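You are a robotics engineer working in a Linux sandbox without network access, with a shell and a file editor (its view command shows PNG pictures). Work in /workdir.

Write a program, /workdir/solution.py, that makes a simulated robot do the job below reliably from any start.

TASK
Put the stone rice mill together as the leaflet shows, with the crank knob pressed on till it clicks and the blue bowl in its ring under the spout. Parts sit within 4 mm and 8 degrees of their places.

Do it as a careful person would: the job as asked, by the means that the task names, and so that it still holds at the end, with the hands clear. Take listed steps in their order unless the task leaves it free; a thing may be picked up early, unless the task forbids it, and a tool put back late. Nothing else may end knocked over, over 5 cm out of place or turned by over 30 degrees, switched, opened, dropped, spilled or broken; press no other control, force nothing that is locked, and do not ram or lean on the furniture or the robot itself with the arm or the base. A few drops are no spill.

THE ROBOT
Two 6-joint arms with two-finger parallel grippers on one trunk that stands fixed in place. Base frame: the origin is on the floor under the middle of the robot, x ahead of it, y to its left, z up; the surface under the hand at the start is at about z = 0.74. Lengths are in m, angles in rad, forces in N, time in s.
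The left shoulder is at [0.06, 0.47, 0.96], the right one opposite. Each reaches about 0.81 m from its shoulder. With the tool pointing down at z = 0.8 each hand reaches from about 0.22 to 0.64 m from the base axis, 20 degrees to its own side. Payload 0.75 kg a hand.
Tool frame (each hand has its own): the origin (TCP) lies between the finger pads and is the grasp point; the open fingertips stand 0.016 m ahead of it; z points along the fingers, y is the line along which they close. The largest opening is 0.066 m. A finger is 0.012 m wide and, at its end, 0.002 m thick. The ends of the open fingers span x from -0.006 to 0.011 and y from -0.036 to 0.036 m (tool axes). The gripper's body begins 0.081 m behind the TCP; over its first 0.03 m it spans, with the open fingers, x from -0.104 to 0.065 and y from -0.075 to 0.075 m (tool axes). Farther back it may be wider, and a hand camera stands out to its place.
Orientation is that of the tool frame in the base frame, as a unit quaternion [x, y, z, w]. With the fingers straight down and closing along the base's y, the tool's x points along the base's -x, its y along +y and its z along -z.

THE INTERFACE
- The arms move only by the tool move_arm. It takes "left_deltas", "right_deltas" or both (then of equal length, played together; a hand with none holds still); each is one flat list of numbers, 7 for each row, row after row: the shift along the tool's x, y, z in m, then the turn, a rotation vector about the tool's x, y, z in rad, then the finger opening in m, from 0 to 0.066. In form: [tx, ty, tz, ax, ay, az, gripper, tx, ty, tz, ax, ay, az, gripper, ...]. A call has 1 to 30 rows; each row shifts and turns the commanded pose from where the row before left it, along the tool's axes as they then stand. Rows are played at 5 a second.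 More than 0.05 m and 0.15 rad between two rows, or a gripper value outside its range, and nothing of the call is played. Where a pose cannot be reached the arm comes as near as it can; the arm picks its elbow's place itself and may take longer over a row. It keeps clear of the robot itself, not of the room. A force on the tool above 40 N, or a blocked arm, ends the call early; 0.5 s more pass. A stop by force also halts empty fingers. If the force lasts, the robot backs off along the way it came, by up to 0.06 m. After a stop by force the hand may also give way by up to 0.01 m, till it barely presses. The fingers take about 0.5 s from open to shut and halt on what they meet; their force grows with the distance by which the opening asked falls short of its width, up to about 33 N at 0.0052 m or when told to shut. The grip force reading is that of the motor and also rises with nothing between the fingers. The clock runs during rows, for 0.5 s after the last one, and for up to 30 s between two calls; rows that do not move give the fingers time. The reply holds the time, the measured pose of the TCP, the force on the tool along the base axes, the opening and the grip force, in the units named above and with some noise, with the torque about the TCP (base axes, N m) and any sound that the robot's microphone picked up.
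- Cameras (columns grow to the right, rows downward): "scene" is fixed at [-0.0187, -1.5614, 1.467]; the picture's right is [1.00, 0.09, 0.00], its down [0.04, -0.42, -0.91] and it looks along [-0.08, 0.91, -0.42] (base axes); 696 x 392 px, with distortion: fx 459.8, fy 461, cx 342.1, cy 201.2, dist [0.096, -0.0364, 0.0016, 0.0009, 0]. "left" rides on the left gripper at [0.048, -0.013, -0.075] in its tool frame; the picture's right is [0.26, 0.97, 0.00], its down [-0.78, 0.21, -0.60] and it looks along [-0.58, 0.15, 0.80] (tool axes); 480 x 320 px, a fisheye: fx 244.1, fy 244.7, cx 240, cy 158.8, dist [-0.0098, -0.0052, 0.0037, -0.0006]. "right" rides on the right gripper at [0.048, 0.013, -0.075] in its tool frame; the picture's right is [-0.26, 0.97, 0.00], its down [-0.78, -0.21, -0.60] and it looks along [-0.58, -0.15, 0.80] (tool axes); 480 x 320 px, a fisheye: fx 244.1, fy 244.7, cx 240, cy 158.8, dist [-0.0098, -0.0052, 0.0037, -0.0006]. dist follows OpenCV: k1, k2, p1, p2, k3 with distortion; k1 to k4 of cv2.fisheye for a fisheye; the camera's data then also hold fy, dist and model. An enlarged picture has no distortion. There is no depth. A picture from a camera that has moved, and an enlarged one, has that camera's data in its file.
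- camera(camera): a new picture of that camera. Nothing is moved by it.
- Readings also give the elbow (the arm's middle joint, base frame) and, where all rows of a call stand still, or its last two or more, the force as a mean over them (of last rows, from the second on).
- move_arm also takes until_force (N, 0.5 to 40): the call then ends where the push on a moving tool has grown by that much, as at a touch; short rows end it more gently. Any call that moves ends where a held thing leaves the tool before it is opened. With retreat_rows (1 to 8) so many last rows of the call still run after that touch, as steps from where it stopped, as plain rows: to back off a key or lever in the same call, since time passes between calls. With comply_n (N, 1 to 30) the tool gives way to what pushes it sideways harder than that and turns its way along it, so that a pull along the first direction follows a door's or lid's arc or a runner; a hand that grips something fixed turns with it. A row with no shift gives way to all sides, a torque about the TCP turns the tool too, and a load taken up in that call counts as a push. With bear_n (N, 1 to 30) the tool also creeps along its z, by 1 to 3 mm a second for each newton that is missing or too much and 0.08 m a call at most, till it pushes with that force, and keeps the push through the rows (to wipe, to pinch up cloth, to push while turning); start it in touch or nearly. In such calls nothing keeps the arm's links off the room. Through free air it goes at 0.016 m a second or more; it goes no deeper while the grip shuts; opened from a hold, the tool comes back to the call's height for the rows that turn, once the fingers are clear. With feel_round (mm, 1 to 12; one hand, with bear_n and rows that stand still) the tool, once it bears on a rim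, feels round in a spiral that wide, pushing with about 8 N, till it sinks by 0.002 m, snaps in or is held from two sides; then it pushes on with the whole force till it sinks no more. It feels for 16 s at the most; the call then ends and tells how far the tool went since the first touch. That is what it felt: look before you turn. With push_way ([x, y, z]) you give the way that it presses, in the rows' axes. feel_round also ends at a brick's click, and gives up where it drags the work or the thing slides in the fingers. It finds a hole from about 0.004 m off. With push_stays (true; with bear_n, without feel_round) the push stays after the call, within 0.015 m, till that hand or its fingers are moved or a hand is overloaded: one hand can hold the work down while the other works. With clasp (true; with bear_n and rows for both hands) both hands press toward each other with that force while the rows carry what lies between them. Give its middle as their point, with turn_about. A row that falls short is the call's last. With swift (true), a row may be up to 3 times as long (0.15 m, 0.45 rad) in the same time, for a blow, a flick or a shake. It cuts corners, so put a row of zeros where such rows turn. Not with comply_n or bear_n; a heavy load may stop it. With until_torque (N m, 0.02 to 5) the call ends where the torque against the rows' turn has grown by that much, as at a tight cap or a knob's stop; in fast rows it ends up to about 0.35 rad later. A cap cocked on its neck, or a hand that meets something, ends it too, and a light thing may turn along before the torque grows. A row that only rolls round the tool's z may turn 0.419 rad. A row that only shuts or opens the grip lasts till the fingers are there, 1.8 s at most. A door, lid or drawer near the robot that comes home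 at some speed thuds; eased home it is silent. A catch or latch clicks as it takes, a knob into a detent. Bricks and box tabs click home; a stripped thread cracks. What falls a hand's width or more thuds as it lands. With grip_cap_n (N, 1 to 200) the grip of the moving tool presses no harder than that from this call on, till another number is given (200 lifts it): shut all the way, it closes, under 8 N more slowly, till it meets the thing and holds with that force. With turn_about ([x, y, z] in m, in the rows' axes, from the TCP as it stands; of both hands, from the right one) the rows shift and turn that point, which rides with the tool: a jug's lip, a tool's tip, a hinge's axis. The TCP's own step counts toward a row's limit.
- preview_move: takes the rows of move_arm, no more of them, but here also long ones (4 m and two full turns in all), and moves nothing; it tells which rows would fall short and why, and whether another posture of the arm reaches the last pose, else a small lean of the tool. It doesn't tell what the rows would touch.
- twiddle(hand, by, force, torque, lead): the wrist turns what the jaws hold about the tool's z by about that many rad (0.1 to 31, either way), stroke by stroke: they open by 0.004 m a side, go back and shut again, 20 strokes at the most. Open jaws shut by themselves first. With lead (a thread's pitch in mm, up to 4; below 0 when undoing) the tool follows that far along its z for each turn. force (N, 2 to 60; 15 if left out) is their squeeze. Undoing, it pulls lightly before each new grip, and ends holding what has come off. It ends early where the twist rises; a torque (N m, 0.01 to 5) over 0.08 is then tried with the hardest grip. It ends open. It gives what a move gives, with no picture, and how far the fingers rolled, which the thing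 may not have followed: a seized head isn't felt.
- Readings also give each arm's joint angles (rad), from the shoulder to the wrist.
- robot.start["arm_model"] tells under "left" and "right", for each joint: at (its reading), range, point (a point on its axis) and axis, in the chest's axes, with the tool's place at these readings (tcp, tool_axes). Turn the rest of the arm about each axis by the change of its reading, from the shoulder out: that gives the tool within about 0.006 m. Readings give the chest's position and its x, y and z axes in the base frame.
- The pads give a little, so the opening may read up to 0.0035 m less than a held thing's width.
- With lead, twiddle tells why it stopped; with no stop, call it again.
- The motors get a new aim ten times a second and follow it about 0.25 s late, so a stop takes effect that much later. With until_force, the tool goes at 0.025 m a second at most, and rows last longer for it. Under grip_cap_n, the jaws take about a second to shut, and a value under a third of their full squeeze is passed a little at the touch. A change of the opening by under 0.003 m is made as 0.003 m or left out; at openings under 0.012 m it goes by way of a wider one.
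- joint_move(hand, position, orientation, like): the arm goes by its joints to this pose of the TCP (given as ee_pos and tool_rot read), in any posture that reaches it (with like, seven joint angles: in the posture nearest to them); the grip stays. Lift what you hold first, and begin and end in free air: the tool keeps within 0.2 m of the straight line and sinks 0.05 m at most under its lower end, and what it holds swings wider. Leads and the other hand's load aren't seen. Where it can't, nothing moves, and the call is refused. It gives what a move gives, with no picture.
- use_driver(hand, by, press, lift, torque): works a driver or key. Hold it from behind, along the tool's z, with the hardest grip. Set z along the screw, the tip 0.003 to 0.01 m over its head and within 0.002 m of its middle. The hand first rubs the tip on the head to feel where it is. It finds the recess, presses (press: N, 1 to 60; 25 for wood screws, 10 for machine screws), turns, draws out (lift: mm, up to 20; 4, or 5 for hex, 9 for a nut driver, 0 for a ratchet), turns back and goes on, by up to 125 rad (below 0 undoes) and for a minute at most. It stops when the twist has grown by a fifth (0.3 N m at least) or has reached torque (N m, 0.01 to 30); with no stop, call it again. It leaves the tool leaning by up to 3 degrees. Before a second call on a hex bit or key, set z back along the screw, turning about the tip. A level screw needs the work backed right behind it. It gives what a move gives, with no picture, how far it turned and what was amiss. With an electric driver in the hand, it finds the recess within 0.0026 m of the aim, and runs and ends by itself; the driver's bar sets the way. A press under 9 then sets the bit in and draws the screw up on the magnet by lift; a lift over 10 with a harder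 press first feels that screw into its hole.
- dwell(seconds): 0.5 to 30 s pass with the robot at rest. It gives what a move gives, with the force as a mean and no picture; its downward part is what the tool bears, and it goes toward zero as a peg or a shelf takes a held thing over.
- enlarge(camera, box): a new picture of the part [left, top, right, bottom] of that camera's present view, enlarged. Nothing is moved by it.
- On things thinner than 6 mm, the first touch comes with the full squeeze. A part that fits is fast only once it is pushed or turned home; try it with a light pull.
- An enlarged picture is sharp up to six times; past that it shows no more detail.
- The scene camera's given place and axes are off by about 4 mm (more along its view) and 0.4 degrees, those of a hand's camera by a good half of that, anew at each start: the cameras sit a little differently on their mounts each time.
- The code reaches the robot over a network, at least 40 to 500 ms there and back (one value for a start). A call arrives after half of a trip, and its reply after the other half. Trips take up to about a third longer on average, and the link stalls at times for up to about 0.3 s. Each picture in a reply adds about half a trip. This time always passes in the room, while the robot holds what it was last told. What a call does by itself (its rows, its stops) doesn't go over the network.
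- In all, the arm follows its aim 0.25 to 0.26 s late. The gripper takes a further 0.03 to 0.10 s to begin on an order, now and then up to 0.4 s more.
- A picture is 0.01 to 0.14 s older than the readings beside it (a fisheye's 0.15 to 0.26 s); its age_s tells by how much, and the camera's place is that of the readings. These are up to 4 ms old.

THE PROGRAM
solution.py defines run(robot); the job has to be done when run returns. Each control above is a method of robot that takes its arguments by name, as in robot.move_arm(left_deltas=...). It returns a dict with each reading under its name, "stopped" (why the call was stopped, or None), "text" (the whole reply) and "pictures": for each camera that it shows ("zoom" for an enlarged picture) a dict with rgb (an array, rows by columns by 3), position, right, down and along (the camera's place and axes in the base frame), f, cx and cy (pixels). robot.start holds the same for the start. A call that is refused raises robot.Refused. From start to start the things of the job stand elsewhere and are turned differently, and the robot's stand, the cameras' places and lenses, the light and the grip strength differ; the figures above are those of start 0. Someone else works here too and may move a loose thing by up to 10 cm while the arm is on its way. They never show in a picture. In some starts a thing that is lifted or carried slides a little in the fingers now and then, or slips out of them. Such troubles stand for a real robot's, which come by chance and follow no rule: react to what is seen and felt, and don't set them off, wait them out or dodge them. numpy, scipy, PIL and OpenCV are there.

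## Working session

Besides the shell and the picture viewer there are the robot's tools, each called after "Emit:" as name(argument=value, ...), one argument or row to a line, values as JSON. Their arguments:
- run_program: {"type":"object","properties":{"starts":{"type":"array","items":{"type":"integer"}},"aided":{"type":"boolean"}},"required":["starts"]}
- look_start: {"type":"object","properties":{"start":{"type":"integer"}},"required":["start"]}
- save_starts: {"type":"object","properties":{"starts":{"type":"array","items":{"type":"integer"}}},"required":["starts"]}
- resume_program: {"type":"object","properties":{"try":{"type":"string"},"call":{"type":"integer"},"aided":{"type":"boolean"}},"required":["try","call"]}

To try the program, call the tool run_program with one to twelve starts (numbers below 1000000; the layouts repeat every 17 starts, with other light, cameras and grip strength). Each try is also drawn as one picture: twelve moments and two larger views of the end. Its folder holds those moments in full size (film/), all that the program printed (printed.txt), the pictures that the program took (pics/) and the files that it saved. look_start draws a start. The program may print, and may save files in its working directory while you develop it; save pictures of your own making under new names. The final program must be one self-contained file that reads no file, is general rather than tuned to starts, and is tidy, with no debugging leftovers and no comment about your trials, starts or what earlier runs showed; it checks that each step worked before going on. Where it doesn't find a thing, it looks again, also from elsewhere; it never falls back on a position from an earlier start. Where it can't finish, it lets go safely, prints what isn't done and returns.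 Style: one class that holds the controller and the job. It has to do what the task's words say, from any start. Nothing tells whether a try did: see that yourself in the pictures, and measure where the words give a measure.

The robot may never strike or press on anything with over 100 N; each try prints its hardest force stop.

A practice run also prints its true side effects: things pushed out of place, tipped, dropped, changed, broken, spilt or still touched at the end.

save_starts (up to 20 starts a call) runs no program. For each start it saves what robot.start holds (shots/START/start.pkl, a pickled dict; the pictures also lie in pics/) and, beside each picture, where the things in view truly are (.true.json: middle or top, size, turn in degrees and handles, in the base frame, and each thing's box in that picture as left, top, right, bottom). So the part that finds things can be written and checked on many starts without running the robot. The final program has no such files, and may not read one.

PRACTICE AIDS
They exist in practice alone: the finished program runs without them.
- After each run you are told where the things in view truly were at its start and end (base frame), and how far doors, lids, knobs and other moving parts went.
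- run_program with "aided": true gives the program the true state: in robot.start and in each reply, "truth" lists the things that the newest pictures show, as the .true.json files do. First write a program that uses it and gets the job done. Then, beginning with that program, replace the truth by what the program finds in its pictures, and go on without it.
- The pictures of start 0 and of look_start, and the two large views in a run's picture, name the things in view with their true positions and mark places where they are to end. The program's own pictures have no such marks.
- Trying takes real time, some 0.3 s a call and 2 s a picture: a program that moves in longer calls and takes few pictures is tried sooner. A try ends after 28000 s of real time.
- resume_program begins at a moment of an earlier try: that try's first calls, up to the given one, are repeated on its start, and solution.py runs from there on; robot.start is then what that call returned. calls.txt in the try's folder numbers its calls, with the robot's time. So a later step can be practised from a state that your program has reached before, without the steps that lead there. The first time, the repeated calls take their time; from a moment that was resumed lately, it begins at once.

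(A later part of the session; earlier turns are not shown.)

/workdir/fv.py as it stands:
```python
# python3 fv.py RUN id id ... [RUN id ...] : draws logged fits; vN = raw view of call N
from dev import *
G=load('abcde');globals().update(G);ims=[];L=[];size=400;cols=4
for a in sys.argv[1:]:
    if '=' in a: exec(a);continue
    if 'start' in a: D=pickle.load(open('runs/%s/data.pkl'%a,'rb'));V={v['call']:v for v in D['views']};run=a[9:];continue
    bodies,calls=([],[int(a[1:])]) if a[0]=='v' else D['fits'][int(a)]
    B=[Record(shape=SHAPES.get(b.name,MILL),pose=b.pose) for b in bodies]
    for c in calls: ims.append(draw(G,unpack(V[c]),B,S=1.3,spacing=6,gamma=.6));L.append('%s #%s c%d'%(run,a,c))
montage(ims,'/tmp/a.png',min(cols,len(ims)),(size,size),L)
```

```bash
cd /workdir; grep -v "^    s[0-9]\|^    press\|^    rose\|  bear" runs/054_start241/log.txt | grep -n "hopper\|SEEK\|SNAP\|PLAN\|PRINT" | cut -c1-150 | head -90
```

```text
3:SNAP 52 
15:    identify#7 hopper 0.01 [ 333.4 -120.   773.5] t74 y-84 cpu 1.7
16:    identify#8 hopper 0.00 [ 652.3 -112.6  773.3] t74 y144 cpu 5.2
17:    identify#9 hopper 0.00 [ 497.3 -655.5  773.2] t0 y0 cpu 1.5
20:    identify#11 hopper 0.01 [ 636.3 -318.7  772.5] t73 y-154 cpu 6.5
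21:    identify#12 hopper 0.01 [ 472.  -232.2  785.2] t75 y9 cpu 2.7
22:    identify#13 hopper 0.03 [ 479.2 -118.   796.1] t180 y180 cpu 1.6
25:    identify#15 hopper 0.00 [428.9  27.8 773.3] t72 y-22 cpu 2.7
26:    identify#16 hopper 0.00 [ 568.4 -153.8  884.8] t73 y-89 cpu 3.6
27:    identify#17 hopper 0.00 [619.9 420.  761.6] t76 y148 cpu 2.0
29:    identify#18 hopper 0.01 [371.3 571.9 761.4] t73 y-32 cpu 1.8
30:    identify#19 hopper 0.01 [789.7 553.9 761.4] t72 y135 cpu 1.4
31:    identify#20 hopper 0.02 [404.2 544.6 762. ] t68 y-1 cpu 2.0
32:    identify#21 hopper 0.01 [697.7 166.1 796.1] t180 y180 cpu 0.4
33:    identify#22 hopper 0.01 [746.2 389.7 773.1] t0 y0 cpu 1.3
35:    identify#23 hopper 0.01 [554.4 572.8 761. ] t76 y-30 cpu 2.0
36:    identify#24 hopper 0.01 [390.4 542.1 773.3] t0 y0 cpu 1.5
37:    identify#25 hopper 0.02 [597.2 561.9 762.1] t70 y90 cpu 2.4
38:    identify#26 hopper 0.01 [870.1 524.  762.2] t73 y139 cpu 2.7
39:    identify#27 hopper 0.01 [550.7 554.  761.1] t74 y3 cpu 2.2
40:    identify#28 hopper 0.02 [783.7 385.7 773.2] t0 y0 cpu 2.8
41:    identify#29 hopper 0.04 [498.5 555.  761. ] t75 y0 cpu 1.8
44:    identify#30 hopper 0.02 [ 316.7 -227.4  761.9] t71 y-157 cpu 1.8
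45:    identify#31 hopper 0.01 [ 287.2 -335.5  761.4] t73 y-167 cpu 2.9
46:    identify#32 hopper 0.00 [ 514.8 -692.5  761.6] t73 y-117 cpu 3.1
47:    identify#33 hopper 0.01 [ 295.6 -701.6  773.2] t0 y0 cpu 1.9
48:    identify#34 hopper 0.07 [ 338.9 -189.3  773.9] t76 y9 cpu 1.9
49:    identify#35 hopper 0.00 [ 433.2 -399.7  773.7] t74 y160 cpu 2.5
50:    identify#36 hopper 0.01 [ 287.5 -641.2  762. ] t71 y171 cpu 2.0
51:    identify#37 hopper 0.00 [ 509.6 -724.7  761. ] t73 y106 cpu 2.6
52:    identify#38 hopper 0.00 [ 500.  -411.8  772.4] t70 y26 cpu 1.9
55:    identify#40 hopper 0.06 [ 586.7 -341.7  785.1] t0 y0 cpu 0.8
56:    identify#41 hopper 0.00 [ 701.3 -642.   773.3] t180 y180 cpu 2.4
57:    identify#42 hopper 0.00 [ 537.  -702.8  762.1] t73 y111 cpu 1.5
58:    identify#43 hopper 0.02 [ 597.3 -314.4  774.6] t73 y-100 cpu 1.6
59:    identify#44 hopper 0.25 [ 521.8 -245.7  785.3] t0 y0 cpu 1.0
60:    identify#45 hopper 0.00 [ 537.4 -730.9  762.3] t75 y115 cpu 1.6
61:    identify#46 hopper 0.10 [ 521.  -248.6  785.3] t0 y0 cpu 1.4
62:    identify#47 hopper 0.00 [ 690.1 -651.8  773. ] t0 y0 cpu 2.1
63:    identify#48 hopper 0.00 [ 754.1 -682.9  762.2] t70 y-57 cpu 3.3
65:    identify#49 hopper 0.00 [ 730.5 -464.7  773.2] t0 y0 cpu 3.5
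66:    identify#50 hopper 0.00 [ 571.1 -289.   773.7] t74 y-88 cpu 2.5
67:    identify#51 hopper 0.00 [ 566.2 -187.5  874. ] t66 y-1 cpu 37.2
68:    identify#52 hopper 0.01 [ 477.9 -223.2  785. ] t74 y-88 cpu 4.6
69:    identify#53 hopper 0.04 [ 517.7 -210.6  794.7] t0 y0 cpu 4.4
70:    identify#54 hopper 0.00 [ 777.7 -476.8  761.3] t70 y-160 cpu 1.5
71:    identify#55 hopper 0.05 [ 584.5 -342.7  784.7] t0 y0 cpu 2.0
72:    identify#56 hopper 0.04 [498.2 -65.2 773.8] t73 y78 cpu 1.9
73:    identify#57 hopper 0.04 [666.4 -39.4 873.3] t71 y118 cpu 8.4
81:   hopper 1.00 [ 521.8 -245.7  785.3] t0 y0 
83:PLAN peg right cost 4.5 10 [0.36 0.   0.75] t=287 cpu 23.4
94:SNAP 185 
101:PLAN peg right cost 2.7 25 seat t=416 cpu 0.5
120:SNAP 252 
126:PLAN bush right cost 3.0 30 seat t=490 cpu 0.0
141:SNAP 318 
146:PLAN stone left cost 5.3 10 [0.36 0.03 0.75] t=561 cpu 6.8
157:SNAP 366 
162:PLAN stone right cost 3.3 30 seat t=642 cpu 4.2
165:  SEEK stone [0.36 0.03 0.77]
222:SNAP 566 
226:PLAN pin right cost 3.3 0 [ 0.36 -0.04  0.75] t=898 cpu 0.9
238:SNAP 608 
244:PLAN pin left cost 2.1 30 seat t=950 cpu 0.0
259:SNAP 673 
264:PLAN grip left cost 2.8 40 seat t=1016 cpu 0.0
283:SNAP 747 
287:PLAN knob left cost 3.7 35 seat t=1098 cpu 1.0
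310:SNAP 845 
312:PLAN hopper right cost 2.3 25 seat t=1204 cpu 0.1
313:    identify#141 hopper 0.04 [ 547.1 -192.5  770.5] t75 y-137 cpu 3.6
314:  refresh#142 hopper 1.00 [ 521.8 -245.7  785.3] t0 y45 cpu 3.8
315:  SEEK hopper [ 0.52 -0.25  0.79]
317:    identify#143 hopper 0.00 [ 358.2 -113.9  773.8] t74 y-97 cpu 0.8
318:    identify#144 hopper 0.00 [639.4 -95.8 897.4] t0 y0 cpu 0.5
319:    identify#145 hopper 0.02 [ 421.  -212.7  784.6] t75 y-2 cpu 3.0
320:    identify#146 hopper 0.01 [ 286.5 -164.2  773.3] t73 y-7 cpu 2.0
321:    identify#147 hopper 0.00 [ 305.  -127.8  773.6] t75 y-49 cpu 1.7
322:    identify#148 hopper 0.01 [ 314.  -230.4  773.5] t72 y56 cpu 2.2
323:    identify#149 hopper 0.01 [ 588.2 -414.4  773.4] t75 y114 cpu 2.7
324:    identify#150 hopper 0.13 [ 592.9 -343.8  773.6] t0 y0 cpu 4.8
325:    identify#151 hopper 0.00 [ 566.7 -161.8  885.3] t69 y2 cpu 12.5
327:    identify#152 hopper 0.02 [ 645.  -426.4  774.6] t74 y-135 cpu 8.3
329:    identify#153 hopper 0.00 [ 619.3 -205.5  785.3] t73 y-83 cpu 10.0
330:    identify#154 hopper 0.04 [ 425.  -114.9  785.1] t77 y-2 cpu 3.9
331:    identify#155 hopper 0.00 [ 497.5 -256.5  784.6] t75 y55 cpu 3.9
332:    identify#156 hopper 0.00 [ 582.7 -247.4  783.2] t75 y136 cpu 10.2
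333:    identify#157 hopper 0.02 [ 599.8 -291.   773.8] t73 y-97 cpu 4.0
334:    identify#158 hopper 0.00 [ 568.3 -137.2  885.9] t73 y133 cpu 31.5
335:    identify#159 hopper 0.04 [ 425.  -116.9  785.4] t77 y-2 cpu 4.2
```

```bash
cd /workdir; sed -n '/    def scan/,/    def seat_pose/p' src/f_job.py
```

```text
    def scan(self, hand, target, size, thorough):
        """Looks around the target for the parts that are not well known, and closely at each likely spot."""
        if all(part.score > SURE for part in self.parts.values()):
            return
        wide = self.look(hand, target, size)
        for part in sorted(self.parts.values(), key=lambda part: -part.radius):
            for point in self.likely_spots(wide, part, thorough) if part.score <= SURE else []:
                view = self.look(hand, point, 3 * part.radius + 0.03)
                rivals = [rival for rival in self.parts.values() if rival is part or rival.score <= SURE
                          and rival.colours == part.colours]
                best = max((identify(rival, view, point, self.things(*rivals), self.levels()) for rival in rivals),
                           key=lambda body: body.score)
                if best.score > max(PLAUSIBLE, self.parts[best.name].score):
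                    self.parts[best.name].pose, self.parts[best.name].score = best.pose, best.score
                if part.score > SURE:
                    break

    def survey(self):
        """Looks from one place after another until all loose parts are found."""
        stations = [(hand, x, y * np.sign(SHOULDER[hand][1]))
                    for places in (((-0.08, 0.28), (0.1, 0.3), (-0.12, 0.06)), ((-0.14, 0.42), (0.1, 0.46), (0.14, 0.1)),
                                   ((-0.2, 0.2), (0.0, 0.15), (-0.1, -0.15), (0.2, 0.3)))
                    for hand in HANDS for x, y in places]
        for number, (hand, x, y) in enumerate(stations):
            if all(part.score > (SURE if number < 12 else PLAUSIBLE) for part in self.parts.values()):
                break
            target = origin(self.board.pose) + [x, y, 0]
            if self.visit(hand, target):
                self.scan(hand, target, 0.5, thorough=number >= 6)
        for part in self.parts.values():
            if part.score <= PLAUSIBLE:
                raise RuntimeError(f'the {part.name} was not found')
            part.score = 1.0

    def refresh(self, hand, part):
        """Takes a close look at a resting part; tells whether it was seen."""
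        point, others = middle_of(part), self.things(part)
        view = self.look(hand, point, 2.4 * part.radius + 0.04)
        body = settled(part, view, others, 10 * MM)
        if body.score < SURE:  # it may rest in another way
            rival = identify(part, view, point, others, self.levels())
            body = rival if rival.score > 1.7 * body.score else body
        if body.score > PLAUSIBLE:
            part.pose = body.pose
        return body.score > PLAUSIBLE

    def seek(self, part):
        """Searches for a part that is lost, first around its last known place."""
        point, parent, part.score = middle_of(part), self.parent(part), 0.0
        at_seat = parent.seated and norm(origin(part.pose) - apply(parent.pose, part.mouth)) < 0.04 + part.depth
        near, far = sorted(HANDS, key=lambda hand: norm(SHOULDER[hand] - point))
        point[2] = point[2] if at_seat else self.mill.pose[2, 3]
        for hand, aside in ((near, 0 * X), (far, 0 * X), (near, Y), (near, -Y), (near, -X), (near, X)):
            if part.score <= SURE and self.visit(hand, point + 0.12 * aside):
                if at_seat and not aside.any():
                    self.confirm(part, [hand])
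                self.scan(hand, point + 0.12 * aside, 0.4, thorough=True)
        self.survey()

    def review(self):
        """Makes sure, from where the arms are parked, that the loose parts are still where they were."""
        for hand in HANDS:
            self.park(hand)
        for part in self.parts.values():
            if part.pose is not None and not part.seated and not (part.score and self.seems_in_place(part)):
                self.seek(part)
        self.survey()

    def seems_in_place(self, part):
        """False if the nearer hand's camera has a good view of the part's place and does not see it there."""
        point, others, body = middle_of(part), self.things(part), changed(part)
        hand = 'left' if point[1] > -0.03 else 'right'
        if self.faces(hand, point):
            view = self.look(hand, point, 3 * part.radius + 0.05)
            if share_in_view(part, view, others) > 0.7:
                settle(body, [view], others, 8 * MM)
        return body.score > FAINT

    def faces(self, hand, point):
        """Whether the point lies well within the view of the hand's camera."""
        local = apply(inverse(self.camera_on(hand, self.tool(hand))), point)
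        return (abs(angle_between(local, Z) * unit(local[:2])) < [0.85, 0.55]).all()

    def sight_load(self, hand, views, *targets):
        """Fits the held part, which may have slid in the fingers, and the bodies that it is to meet."""
        part, tool = self.held[hand], views[0].tool
        others = self.things(*(target.source for target in targets))
        trials = []
        for reach, swivel in ((0, 0), (4 * MM, 6 * DEG), (14 * MM, 22 * DEG), (4 * MM, 64 * DEG)):
            load, *rest = trial = [changed(part, pose=tool @ part.in_hand), *map(changed, targets)]
            if reach:
                slides = grid([0], span(swivel, 2 * DEG), [0], span(reach, 1.5 * MM), [0], span(reach, 1.5 * MM))
                search(load, views, tool @ twist(slides, np.zeros(3)) @ inverse(tool), [*others, *rest], 4.0)
            for _ in range(2):
                fit([(load, slack(np.array([1, 3, 1]) * DEG, np.array([2, 1, 2]) * MM, tool)),
                     *((target, target.slack) for target in rest)], views, others)
            trials.append((load.match - 0.02 * len(trials), trial))
            if load.match > (0.7 if reach else 0.75):
                break
        load, *rest = max(trials, key=lambda scored: scored[0])[1]
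        part.pose, part.match, part.in_hand = load.pose, load.match, inverse(tool) @ load.pose
        return rest

    # ---- carrying

    def seat_pose(self, part, parent):
```

```bash
cd /workdir; export OMP_NUM_THREADS=1; python3 fv.py size=380 cols=4 054_start241 40 44 55 150 141 142; grep -n "hopper.*\[ *5[89][0-9].* -34" runs/054_start241/log.txt | cut -c1-120 | head -20
```

```text
55:    identify#40 hopper 0.06 [ 586.7 -341.7  785.1] t0 y0 cpu 0.8
71:    identify#55 hopper 0.05 [ 584.5 -342.7  784.7] t0 y0 cpu 2.0
744:    identify#150 hopper 0.13 [ 592.9 -343.8  773.6] t0 y0 cpu 4.8
775:    identify#177 hopper 0.03 [ 598.1 -343.   774.2] t84 y-2 cpu 2.2
785:    identify#186 hopper 0.04 [ 585.1 -341.6  785. ] t0 y0 cpu 3.8
828:    identify#218 hopper 0.07 [ 586.7 -341.6  785.1] t0 y0 cpu 0.8
836:    identify#226 hopper 0.02 [ 582.4 -347.8  796.2] t0 y0 cpu 2.1
844:    identify#233 hopper 0.04 [ 584.6 -342.1  785.2] t0 y0 cpu 1.8
846:    identify#235 hopper 0.07 [ 585.  -342.6  784.7] t0 y0 cpu 1.8
920:    identify#296 hopper 0.12 [ 592.6 -343.9  773.8] t0 y0 cpu 7.1
952:    identify#324 hopper 0.02 [ 599.9 -343.4  773. ] t83 y-2 cpu 2.2
962:    identify#333 hopper 0.04 [ 585.1 -341.8  785. ] t0 y0 cpu 4.3
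1007:    identify#367 hopper 0.05 [ 586.9 -341.2  785.1] t0 y0 cpu 0.8
1013:    identify#373 hopper 0.04 [ 586.9 -341.2  785.1] t0 y0 cpu 0.8
1022:    identify#381 hopper 0.07 [ 584.9 -342.6  784.8] t0 y0 cpu 1.5
1025:    identify#384 hopper 0.05 [ 584.5 -342.3  785.1] t0 y0 cpu 1.8
1131:    identify#473 hopper 0.03 [ 599.2 -342.8  773.3] t83 y-1 cpu 2.1
1141:    identify#482 hopper 0.05 [ 585.2 -341.7  784.9] t0 y0 cpu 4.5
1186:    identify#516 hopper 0.06 [ 587.  -341.2  785.1] t0 y0 cpu 0.9
1199:    identify#528 hopper 0.07 [ 584.7 -342.3  784.7] t0 y0 cpu 1.5
```

View /tmp/a.png

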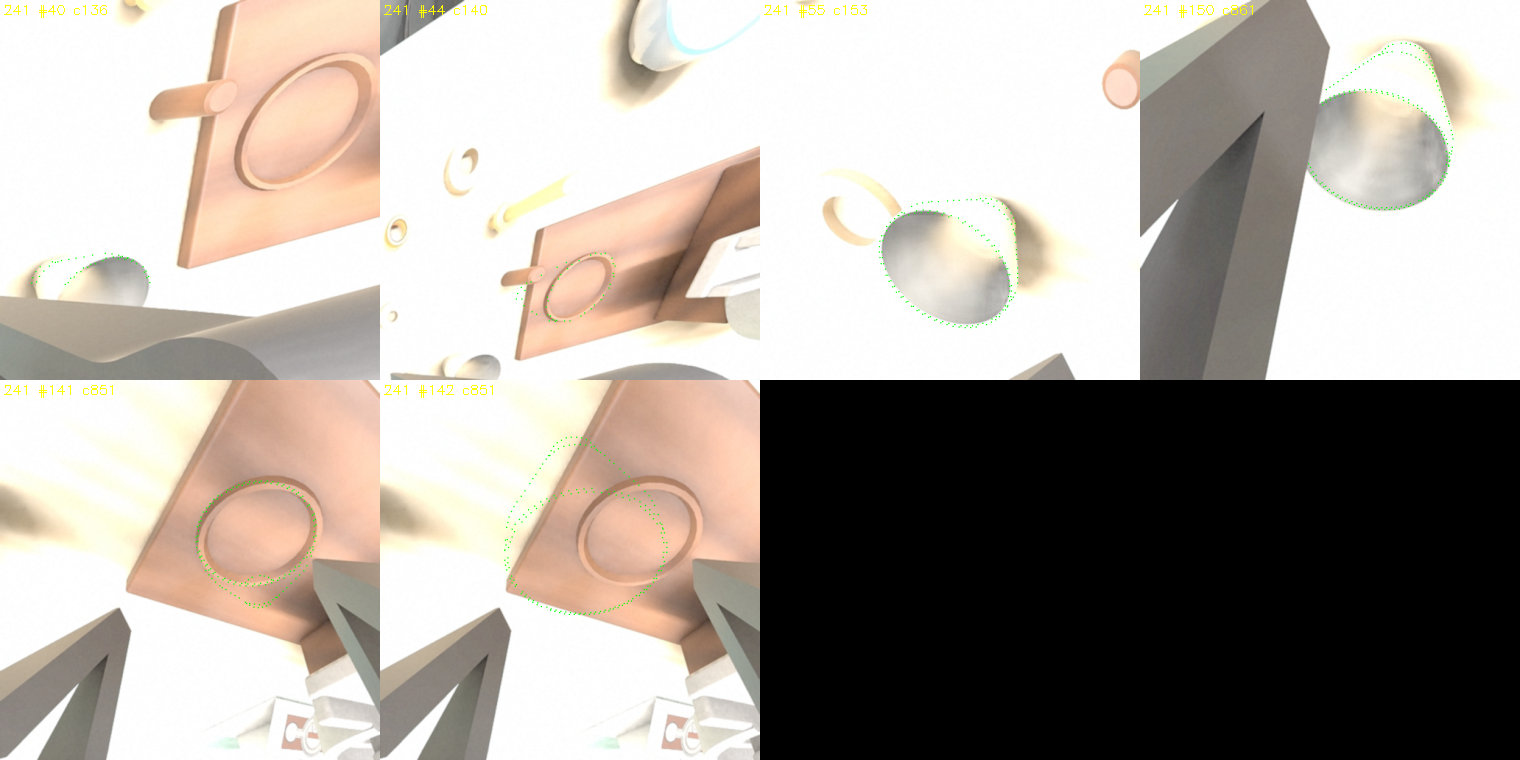

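```bash
cd /workdir; sed -n '/^def colour_map\|^def likeness\|^# ---.*colour/,$p' src/c_vision.py | head -5; grep -n "^def \|^[A-Z_]* = " src/c_vision.py src/d_finding.py
```

```text
src/c_vision.py:5:def project(view, points):
src/c_vision.py:10:def rays(view, pixels):
src/c_vision.py:14:def in_picture(view, pixels, border=4):
src/c_vision.py:18:def pixel_size(view, point):
src/c_vision.py:22:def middle_of(body):
src/c_vision.py:26:def outline(body, view, others=(), spacing=5.0):
src/c_vision.py:41:def edge_directions(view, blur):
src/c_vision.py:52:def agreement(view, points, tangents, motions, blur):
src/c_vision.py:65:def search(body, views, motions, others=(), blur=2.0):
src/c_vision.py:73:def nearby_edges(view, pixels, normals, reach):
src/c_vision.py:88:def slack(turns, shifts, frame=np.eye(4)):
src/c_vision.py:94:def fit(loose, views, others=(), view_slack=slack(0.15 * DEG, 0.4 * MM)):
src/d_finding.py:3:def sight_mill(view, guess, reach):
src/d_finding.py:18:def spot_mill(view, height):
src/d_finding.py:31:def bed_colour(view, mill_in_camera):
src/d_finding.py:40:COLOURS = {'mat': (-0.22, 0.08, 0.045, 0.035, 0.0), 'board': (0.10, 0.19, 0.035, 0.045, 0.6),
src/d_finding.py:46:def coloured(view, names):
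src/d_finding.py:58:def spot_board(views, mill):
src/d_finding.py:80:def silhouette(view, bodies):
src/d_finding.py:88:def on_level(view, pixel, height):
src/d_finding.py:93:def colour_spots(view, part, known, height, scale):
src/d_finding.py:104:def share_in_view(body, view, others):
src/d_finding.py:110:def rate(body, view, others):
src/d_finding.py:134:def rest_slack(body):
src/d_finding.py:141:def settle(body, views, others, reach):
src/d_finding.py:153:def settled(part, view, others, reach):
src/d_finding.py:161:def nearest_likeness(part, pose):
src/d_finding.py:166:def rests_at(part, pose):
src/d_finding.py:172:def supported(place, bodies):
src/d_finding.py:178:def identify(part, view, point, others, levels):
```

```bash
cd /workdir && ls && wc -l src/*.py
```

```text
base_ctl.py
boards.pkl
chk.py
dev.py
e1.py
ed.py
exp1.py
exp10.py
exp11.py
exp12.py
exp13.py
exp2.py
exp3.py
exp4.py
exp5.py
exp6.py
exp7.py
exp8.py
exp9.py
final_053.py
fv.py
geo.py
hooks.py
kin0.py
labels.pkl
log.txt
mk.sh
mont.py
pics
runs
shapefit.py
shots
show_truth.py
sm.sh
solution.py
sq.sh
src
src_c10a
src_c11a
src_c3
src_c5a
src_c6a
src_c7a
src_c8a
src_c9a
st.py
start0
state_248.pkl
steps.py
t1.py
t10.py
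t11.py
t12.py
t13.py
t14.py
t15.py
t16.py
t17.py
t18.py
t19.py
t2.py
t20.py
t21.py
t22.py
t23.py
t24.py
t25.py
t26.py
t27.py
t28.py
t29.py
t3.py
t30.py
t31.py
t32.py
t33.py
t34.py
t35.py
t36.py
t37.py
t4.py
t40.py
t41.py
t42.py
t43.py
t44.py
t45.py
t46.py
t47.py
t48.py
t49.py
t5.py
t50.py
t51.pkl
t51.py
t52.py
t53.pkl
t53.py
t54.py
t55.py
t6.py
t7.py
t8.py
t9.py
top.py
truth_dev.py
vis0.py
   166 src/a_geometry.py
   233 src/b_shapes.py
   142 src/c_vision.py
   199 src/d_finding.py
   279 src/e_planning.py
   893 src/f_job.py
  1912 total
```

```bash
cd /workdir && cat src/d_finding.py
```

```text
def sight_mill(view, guess, reach):
    """The mill base as one view shows it, when that camera may be turned by up to reach, or None."""
    mill, eye = Record(shape=MILL, pose=guess), origin(view.pose)
    along = unit(middle_of(mill) - eye)
    across = unit(np.cross(along, Z))
    axes = np.array([across, np.cross(along, across), along])
    for swing, step, roll, blur in ((reach, 0.012, reach / 2, 3.0), (0.02, 0.005, 0.025, 1.5)):
        options = grid(span(swing, step), span(swing, step), span(roll, 0.03), span(reach / 20, 0.008))
        search(mill, [view], twist(np.c_[options[:, :3] @ axes, np.outer(options[:, 3], along)], eye), blur=blur)
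    for _ in range(2):
        fit([(mill, slack(3 * DEG, 10 * MM))], [view])
    plate, basin = changed(mill, shape=MILL[1:]), changed(mill, shape=[BASIN])  # the basin alone fits at any turn
    return mill if mill.match > 0.5 and search(plate, [view], np.eye(4)[None], [basin], 1.0) > 0.28 else None


def spot_mill(view, height):
    """The mill base anywhere on the table: first its round basin, then the way it is turned."""
    angles = np.linspace(0, 2 * np.pi, 48, endpoint=False)
    circle = np.c_[np.cos(angles), np.sin(angles), 0 * angles]
    points = np.concatenate([r * MM * circle + 112 * MM * Z for r in (100, 91, 64)])
    places = shift(grid(np.arange(0.25, 0.85, 0.006), np.arange(-0.55, 0.6, 0.006), height + span(0.025, 0.025)))
    places = places[in_picture(view, project(view, origin(places) + 0.11 * Z))]
    place = places[agreement(view, points, np.tile(np.cross(Z, circle), (3, 1)), places, 2.0).argmax()]
    turned = [Record(shape=MILL, pose=place @ spin(Z, yaw)) for yaw in np.arange(0, 360, 4) * DEG]
    nudges = shift(grid(span(4 * MM, 4 * MM), span(4 * MM, 4 * MM), [0]))
    return sight_mill(view, max(turned, key=lambda mill: search(mill, [view], nudges, blur=3.0)).pose, 0.04)


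def bed_colour(view, mill_in_camera):
    """Colour of the neutral grey bed stone, by which a camera's cast is taken out."""
    points = grid(span(0.04, 0.008), span(0.04, 0.008), [112 * MM])
    pixels = project(view, apply(view.pose @ mill_in_camera, points))
    column, row = pixels[in_picture(view, pixels)].astype(int).T
    return np.median(view.image[row, column], axis=0)


# Mean, spread and correlation of log(red / green) and log(green / blue), against the grey bed stone.
COLOURS = {'mat': (-0.22, 0.08, 0.045, 0.035, 0.0), 'board': (0.10, 0.19, 0.035, 0.045, 0.6),
           'grey': (0.0, 0.01, 0.035, 0.045, 0.6), 'blue': (-0.27, -0.24, 0.13, 0.11, 0.7),
           'rosewood': (0.33, 0.20, 0.075, 0.09, 0.8), 'bronze': (0.45, 0.72, 0.09, 0.18, 0.6),
           'red': (0.75, 0.15, 0.17, 0.1, 0.0), 'bamboo': (0.14, 0.43, 0.045, 0.085, 0.6)}


def coloured(view, names):
    """Mask of the pixels that have one of the colours."""
    if view.colours is None:
        log = np.log(cv2.GaussianBlur(view.image, (0, 0), 0.8) / view.white).astype(np.float32)
        costs = []
        for mean_a, mean_b, spread_a, spread_b, link in COLOURS.values():
            a, b = (log[..., 0] - log[..., 1] - mean_a) / spread_a, (log[..., 1] - log[..., 2] - mean_b) / spread_b
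            costs.append((a * a + b * b - 2 * link * a * b) / (1 - link ** 2) + 2 * np.log(spread_a * spread_b))
        view.colours = np.argmin(costs, axis=0)
    return np.isin(view.colours, [list(COLOURS).index(name) for name in names])


def spot_board(views, mill):
    """The board under the mill: the rectangle that holds the most wood and the least mat."""
    cell, cells = 4 * MM, np.arange(-175, 176)
    points = origin(mill.pose) + grid(cells, cells, [0]) * cell
    votes = np.zeros(len(points))
    for view in views:
        pixels = project(view, points)
        shown = np.flatnonzero(in_picture(view, pixels))
        column, row = (pixels[shown] + 0.5).astype(int).T
        votes[shown] += (1.0 * coloured(view, ['board']) - coloured(view, ['mat']))[row, column]
    votes = np.sign(votes).reshape(len(cells), -1).astype(np.float32)
    options = []
    for yaw in span(30, 1):
        turned = cv2.warpAffine(votes, cv2.getRotationMatrix2D((175, 175), -yaw, 1), votes.shape)
        inside = cv2.boxFilter(turned, -1, (211, 91))[125:226, 125:226]
        place = (np.array([*np.unravel_index(inside.argmax(), inside.shape), 50]) - 50) * cell
        options.append((inside.max(), shift(origin(mill.pose)) @ spin(Z, yaw * DEG) @ shift(place) @ spin(Z, -np.pi / 2)))
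    board = Record(shape=BOARD, pose=max(options, key=lambda option: option[0])[1])
    fit([(board, slack([0, 0, 1 * DEG], [4 * MM, 4 * MM, 0]))], views, [mill])
    return board


def silhouette(view, bodies):
    """Mask of the pixels whose ray meets one of the bodies."""
    height, width = view.image.shape[:2]
    ways = rays(view, grid(np.arange(1, height, 3), np.arange(1, width, 3))[:, ::-1])
    met = np.any([np.isfinite(hit(body, origin(view.pose), ways)) for body in bodies], axis=0)
    return cv2.resize(met.reshape(len(range(1, height, 3)), -1) * 1.0, (width, height)) > 0.5


def on_level(view, pixel, height):
    way = rays(view, np.array([pixel], float))[0]
    return origin(view.pose) + way * (height - view.pose[2, 3]) / min(way[2], -0.05)


def colour_spots(view, part, known, height, scale):
    """Points at a height where the part's colour stands out over that share of its size, the likeliest first."""
    hidden = cv2.dilate(silhouette(view, [*known, *view.blockers]) * 1.0, np.ones((7, 7))) > 0
    mask = cv2.morphologyEx((coloured(view, part.colours[:1]) & ~hidden).astype(np.float32), cv2.MORPH_OPEN,
                            np.ones((2, 2)))
    size = scale * part.shape[0].radius / pixel_size(view, on_level(view, np.array(mask.shape[::-1]) / 2, height))
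    response = cv2.GaussianBlur(mask, (0, 0), size) - cv2.GaussianBlur(mask, (0, 0), 2 * size)
    peaks = (response >= cv2.dilate(response, np.ones((int(3 * size) | 1,) * 2))) & (response > 0.035)
    return [on_level(view, pixel, height) for pixel in np.argwhere(peaks)[np.argsort(-response[peaks]), ::-1]]


def share_in_view(body, view, others):
    """How much of the body's outline the view shows."""
    shown = in_picture(view, project(view, outline(body, view, others)[0])).sum()
    return shown / max(1, len(outline(body, changed(view, blockers=[]))[0]))


def rate(body, view, others):
    """How well the view bears the body out at its pose, from 0 to about 1.

    Its outline should run along edges, and its colours should fill the outline and end there.
    """
    points, tangents = outline(body, view, others)
    cells, whole = (np.unique((project(view, line) / 5).round(), axis=0, return_index=True)[1]
                    for line in (points, outline(body, changed(view, blockers=[]))[0]))
    edges = agreement(view, points[cells], tangents[cells], np.eye(4)[None], 1.0)[0] / max(len(cells), 0.75 * len(whole), 1)
    eye, middle = origin(view.pose), middle_of(body)
    pixels = project(view, middle) + grid(*[span(1.25, 0.04)] * 2) * body.radius / pixel_size(view, middle)
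    pixels = pixels[in_picture(view, pixels, 0)]
    if not len(pixels):
        return 0.0
    ways = rays(view, pixels)
    own, rest = hit(body, eye, ways), np.min([hit(b, eye, ways) for b in (*others, *view.blockers)], axis=0)
    column, row = (pixels + 0.5).astype(int).T
    marked, inside = coloured(view, body.colours)[row, column], own < rest
    around = np.isinf(own) & (eye[2] + np.minimum(rest, 9) * ways[:, 2] < apply(body.pose, body.skin)[:, 2].min() + 3 * MM)
    filled = (marked & inside).sum() / max(inside.sum(), 0.6 * np.isfinite(own).sum(), 1)
    spilt = (marked & around).sum() / max(around.sum(), 0.5 * np.isinf(own).sum(), 1)
    return edges * min(1.0, filled / 0.75 + 0.6 * body.mirrors) * np.clip(1.15 - spilt, 0.5, 1.0)


def rest_slack(body):
    """How far a part that rests on something may be off: one that lies or is large may also seem aslant."""
    turns = [0, 4, 5] if abs(body.pose[2, 2]) < 0.7 else [0, 0, 0] if body.round else [1, 1, 5]
    return slack(np.array(turns) * DEG, np.array([5, 5, 2 if any(turns) else 0.7]) * MM,
                 spin(Z, heading(body.pose[:3, 2])))


def settle(body, views, others, reach):
    """Refines the pose of a resting part that is known to within reach, and scores it."""
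    size = pixel_size(views[-1], middle_of(body))
    turns = span(8 * DEG, 2 * size / body.radius) if rest_slack(body)[2].any() else [0]
    step = max(2 * size, reach / 12)
    search(body, views, twist(grid([0], [0], turns, span(reach, step), span(reach, step), [0]), middle_of(body)),
           others, blur=2.0 if step < 3 * size else 4.0)
    fit([(body, rest_slack(body))], views, others)
    likelihood = 1.0 if body.pose[2, 2] > 0.7 else 0.9  # most parts stand upright
    body.score = likelihood * (body.match / 0.83) ** 3 * np.mean([rate(body, view, others) for view in views])


def settled(part, view, others, reach):
    """A resting part with its pose refined, either way up if the two look alike."""
    bodies = [changed(part, pose=part.pose @ flip) for flip in part.look_alikes]
    for body in bodies:
        settle(body, [view], others, reach)
    return max(bodies, key=lambda body: body.score)


def nearest_likeness(part, pose):
    """The one of the part's equal poses that is turned most like the given one."""
    return min(part.pose @ part.likenesses, key=lambda likeness: norm(gap(likeness, pose)[:3]))


def rests_at(part, pose):
    """Whether the part is near enough to the pose for a hold that was planned there."""
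    return (norm(middle_of(part) - apply(pose, part.shape[0].middle)) < 12 * MM
            and norm(gap(nearest_likeness(part, pose), pose)[:3]) < 13 * DEG)


def supported(place, bodies):
    """Whether the place lies on a top face of one of the bodies."""
    below, above = distance(bodies, place + np.outer([-1 * MM, 6 * MM], Z), 0.01)
    return below < 3 * MM < above


def identify(part, view, point, others, levels):
    """The part's best resting pose near the ray through the point, on a top face at one of the levels."""
    pixel, guesses = project(view, point), {}
    for (kind, rest), level in product(enumerate(part.rests), levels):
        rise = apply(rest, part.shape[0].middle)[2]
        place = on_level(view, pixel, level + rise) - rise * Z
        if not any(supported(place + aside, others) for aside in part.radius * np.array([0 * X, X, -X, Y, -Y])):
            continue
        turned = abs(rest[2, 2]) < 0.7 or not part.round
        steps = span(0.9 * part.shape[0].radius, 5 * pixel_size(view, place))
        for yaw in np.arange(0, 180 if part.either_way_up else 360, 15) * DEG if turned else [0.0]:
            body = changed(part, pose=shift(place) @ spin(Z, yaw) @ rest)
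            score = search(body, [view], shift(grid(steps, steps, [0])), blur=4.0)
            guesses.setdefault((kind, level), []).append((score, body))
    best = changed(part, score=0.0)
    for scored in guesses.values():
        for _, body in sorted(scored, key=lambda guess: -guess[0])[:3]:
            body = settled(body, view, others, 8 * pixel_size(view, point))
            rests = abs(distance(others, apply(body.pose, part.skin), 0.01).min()) < 5 * MM
            body.score *= 1.0 if rests else 0.5
            best = max(best, body, key=lambda b: b.score)
    return best
```

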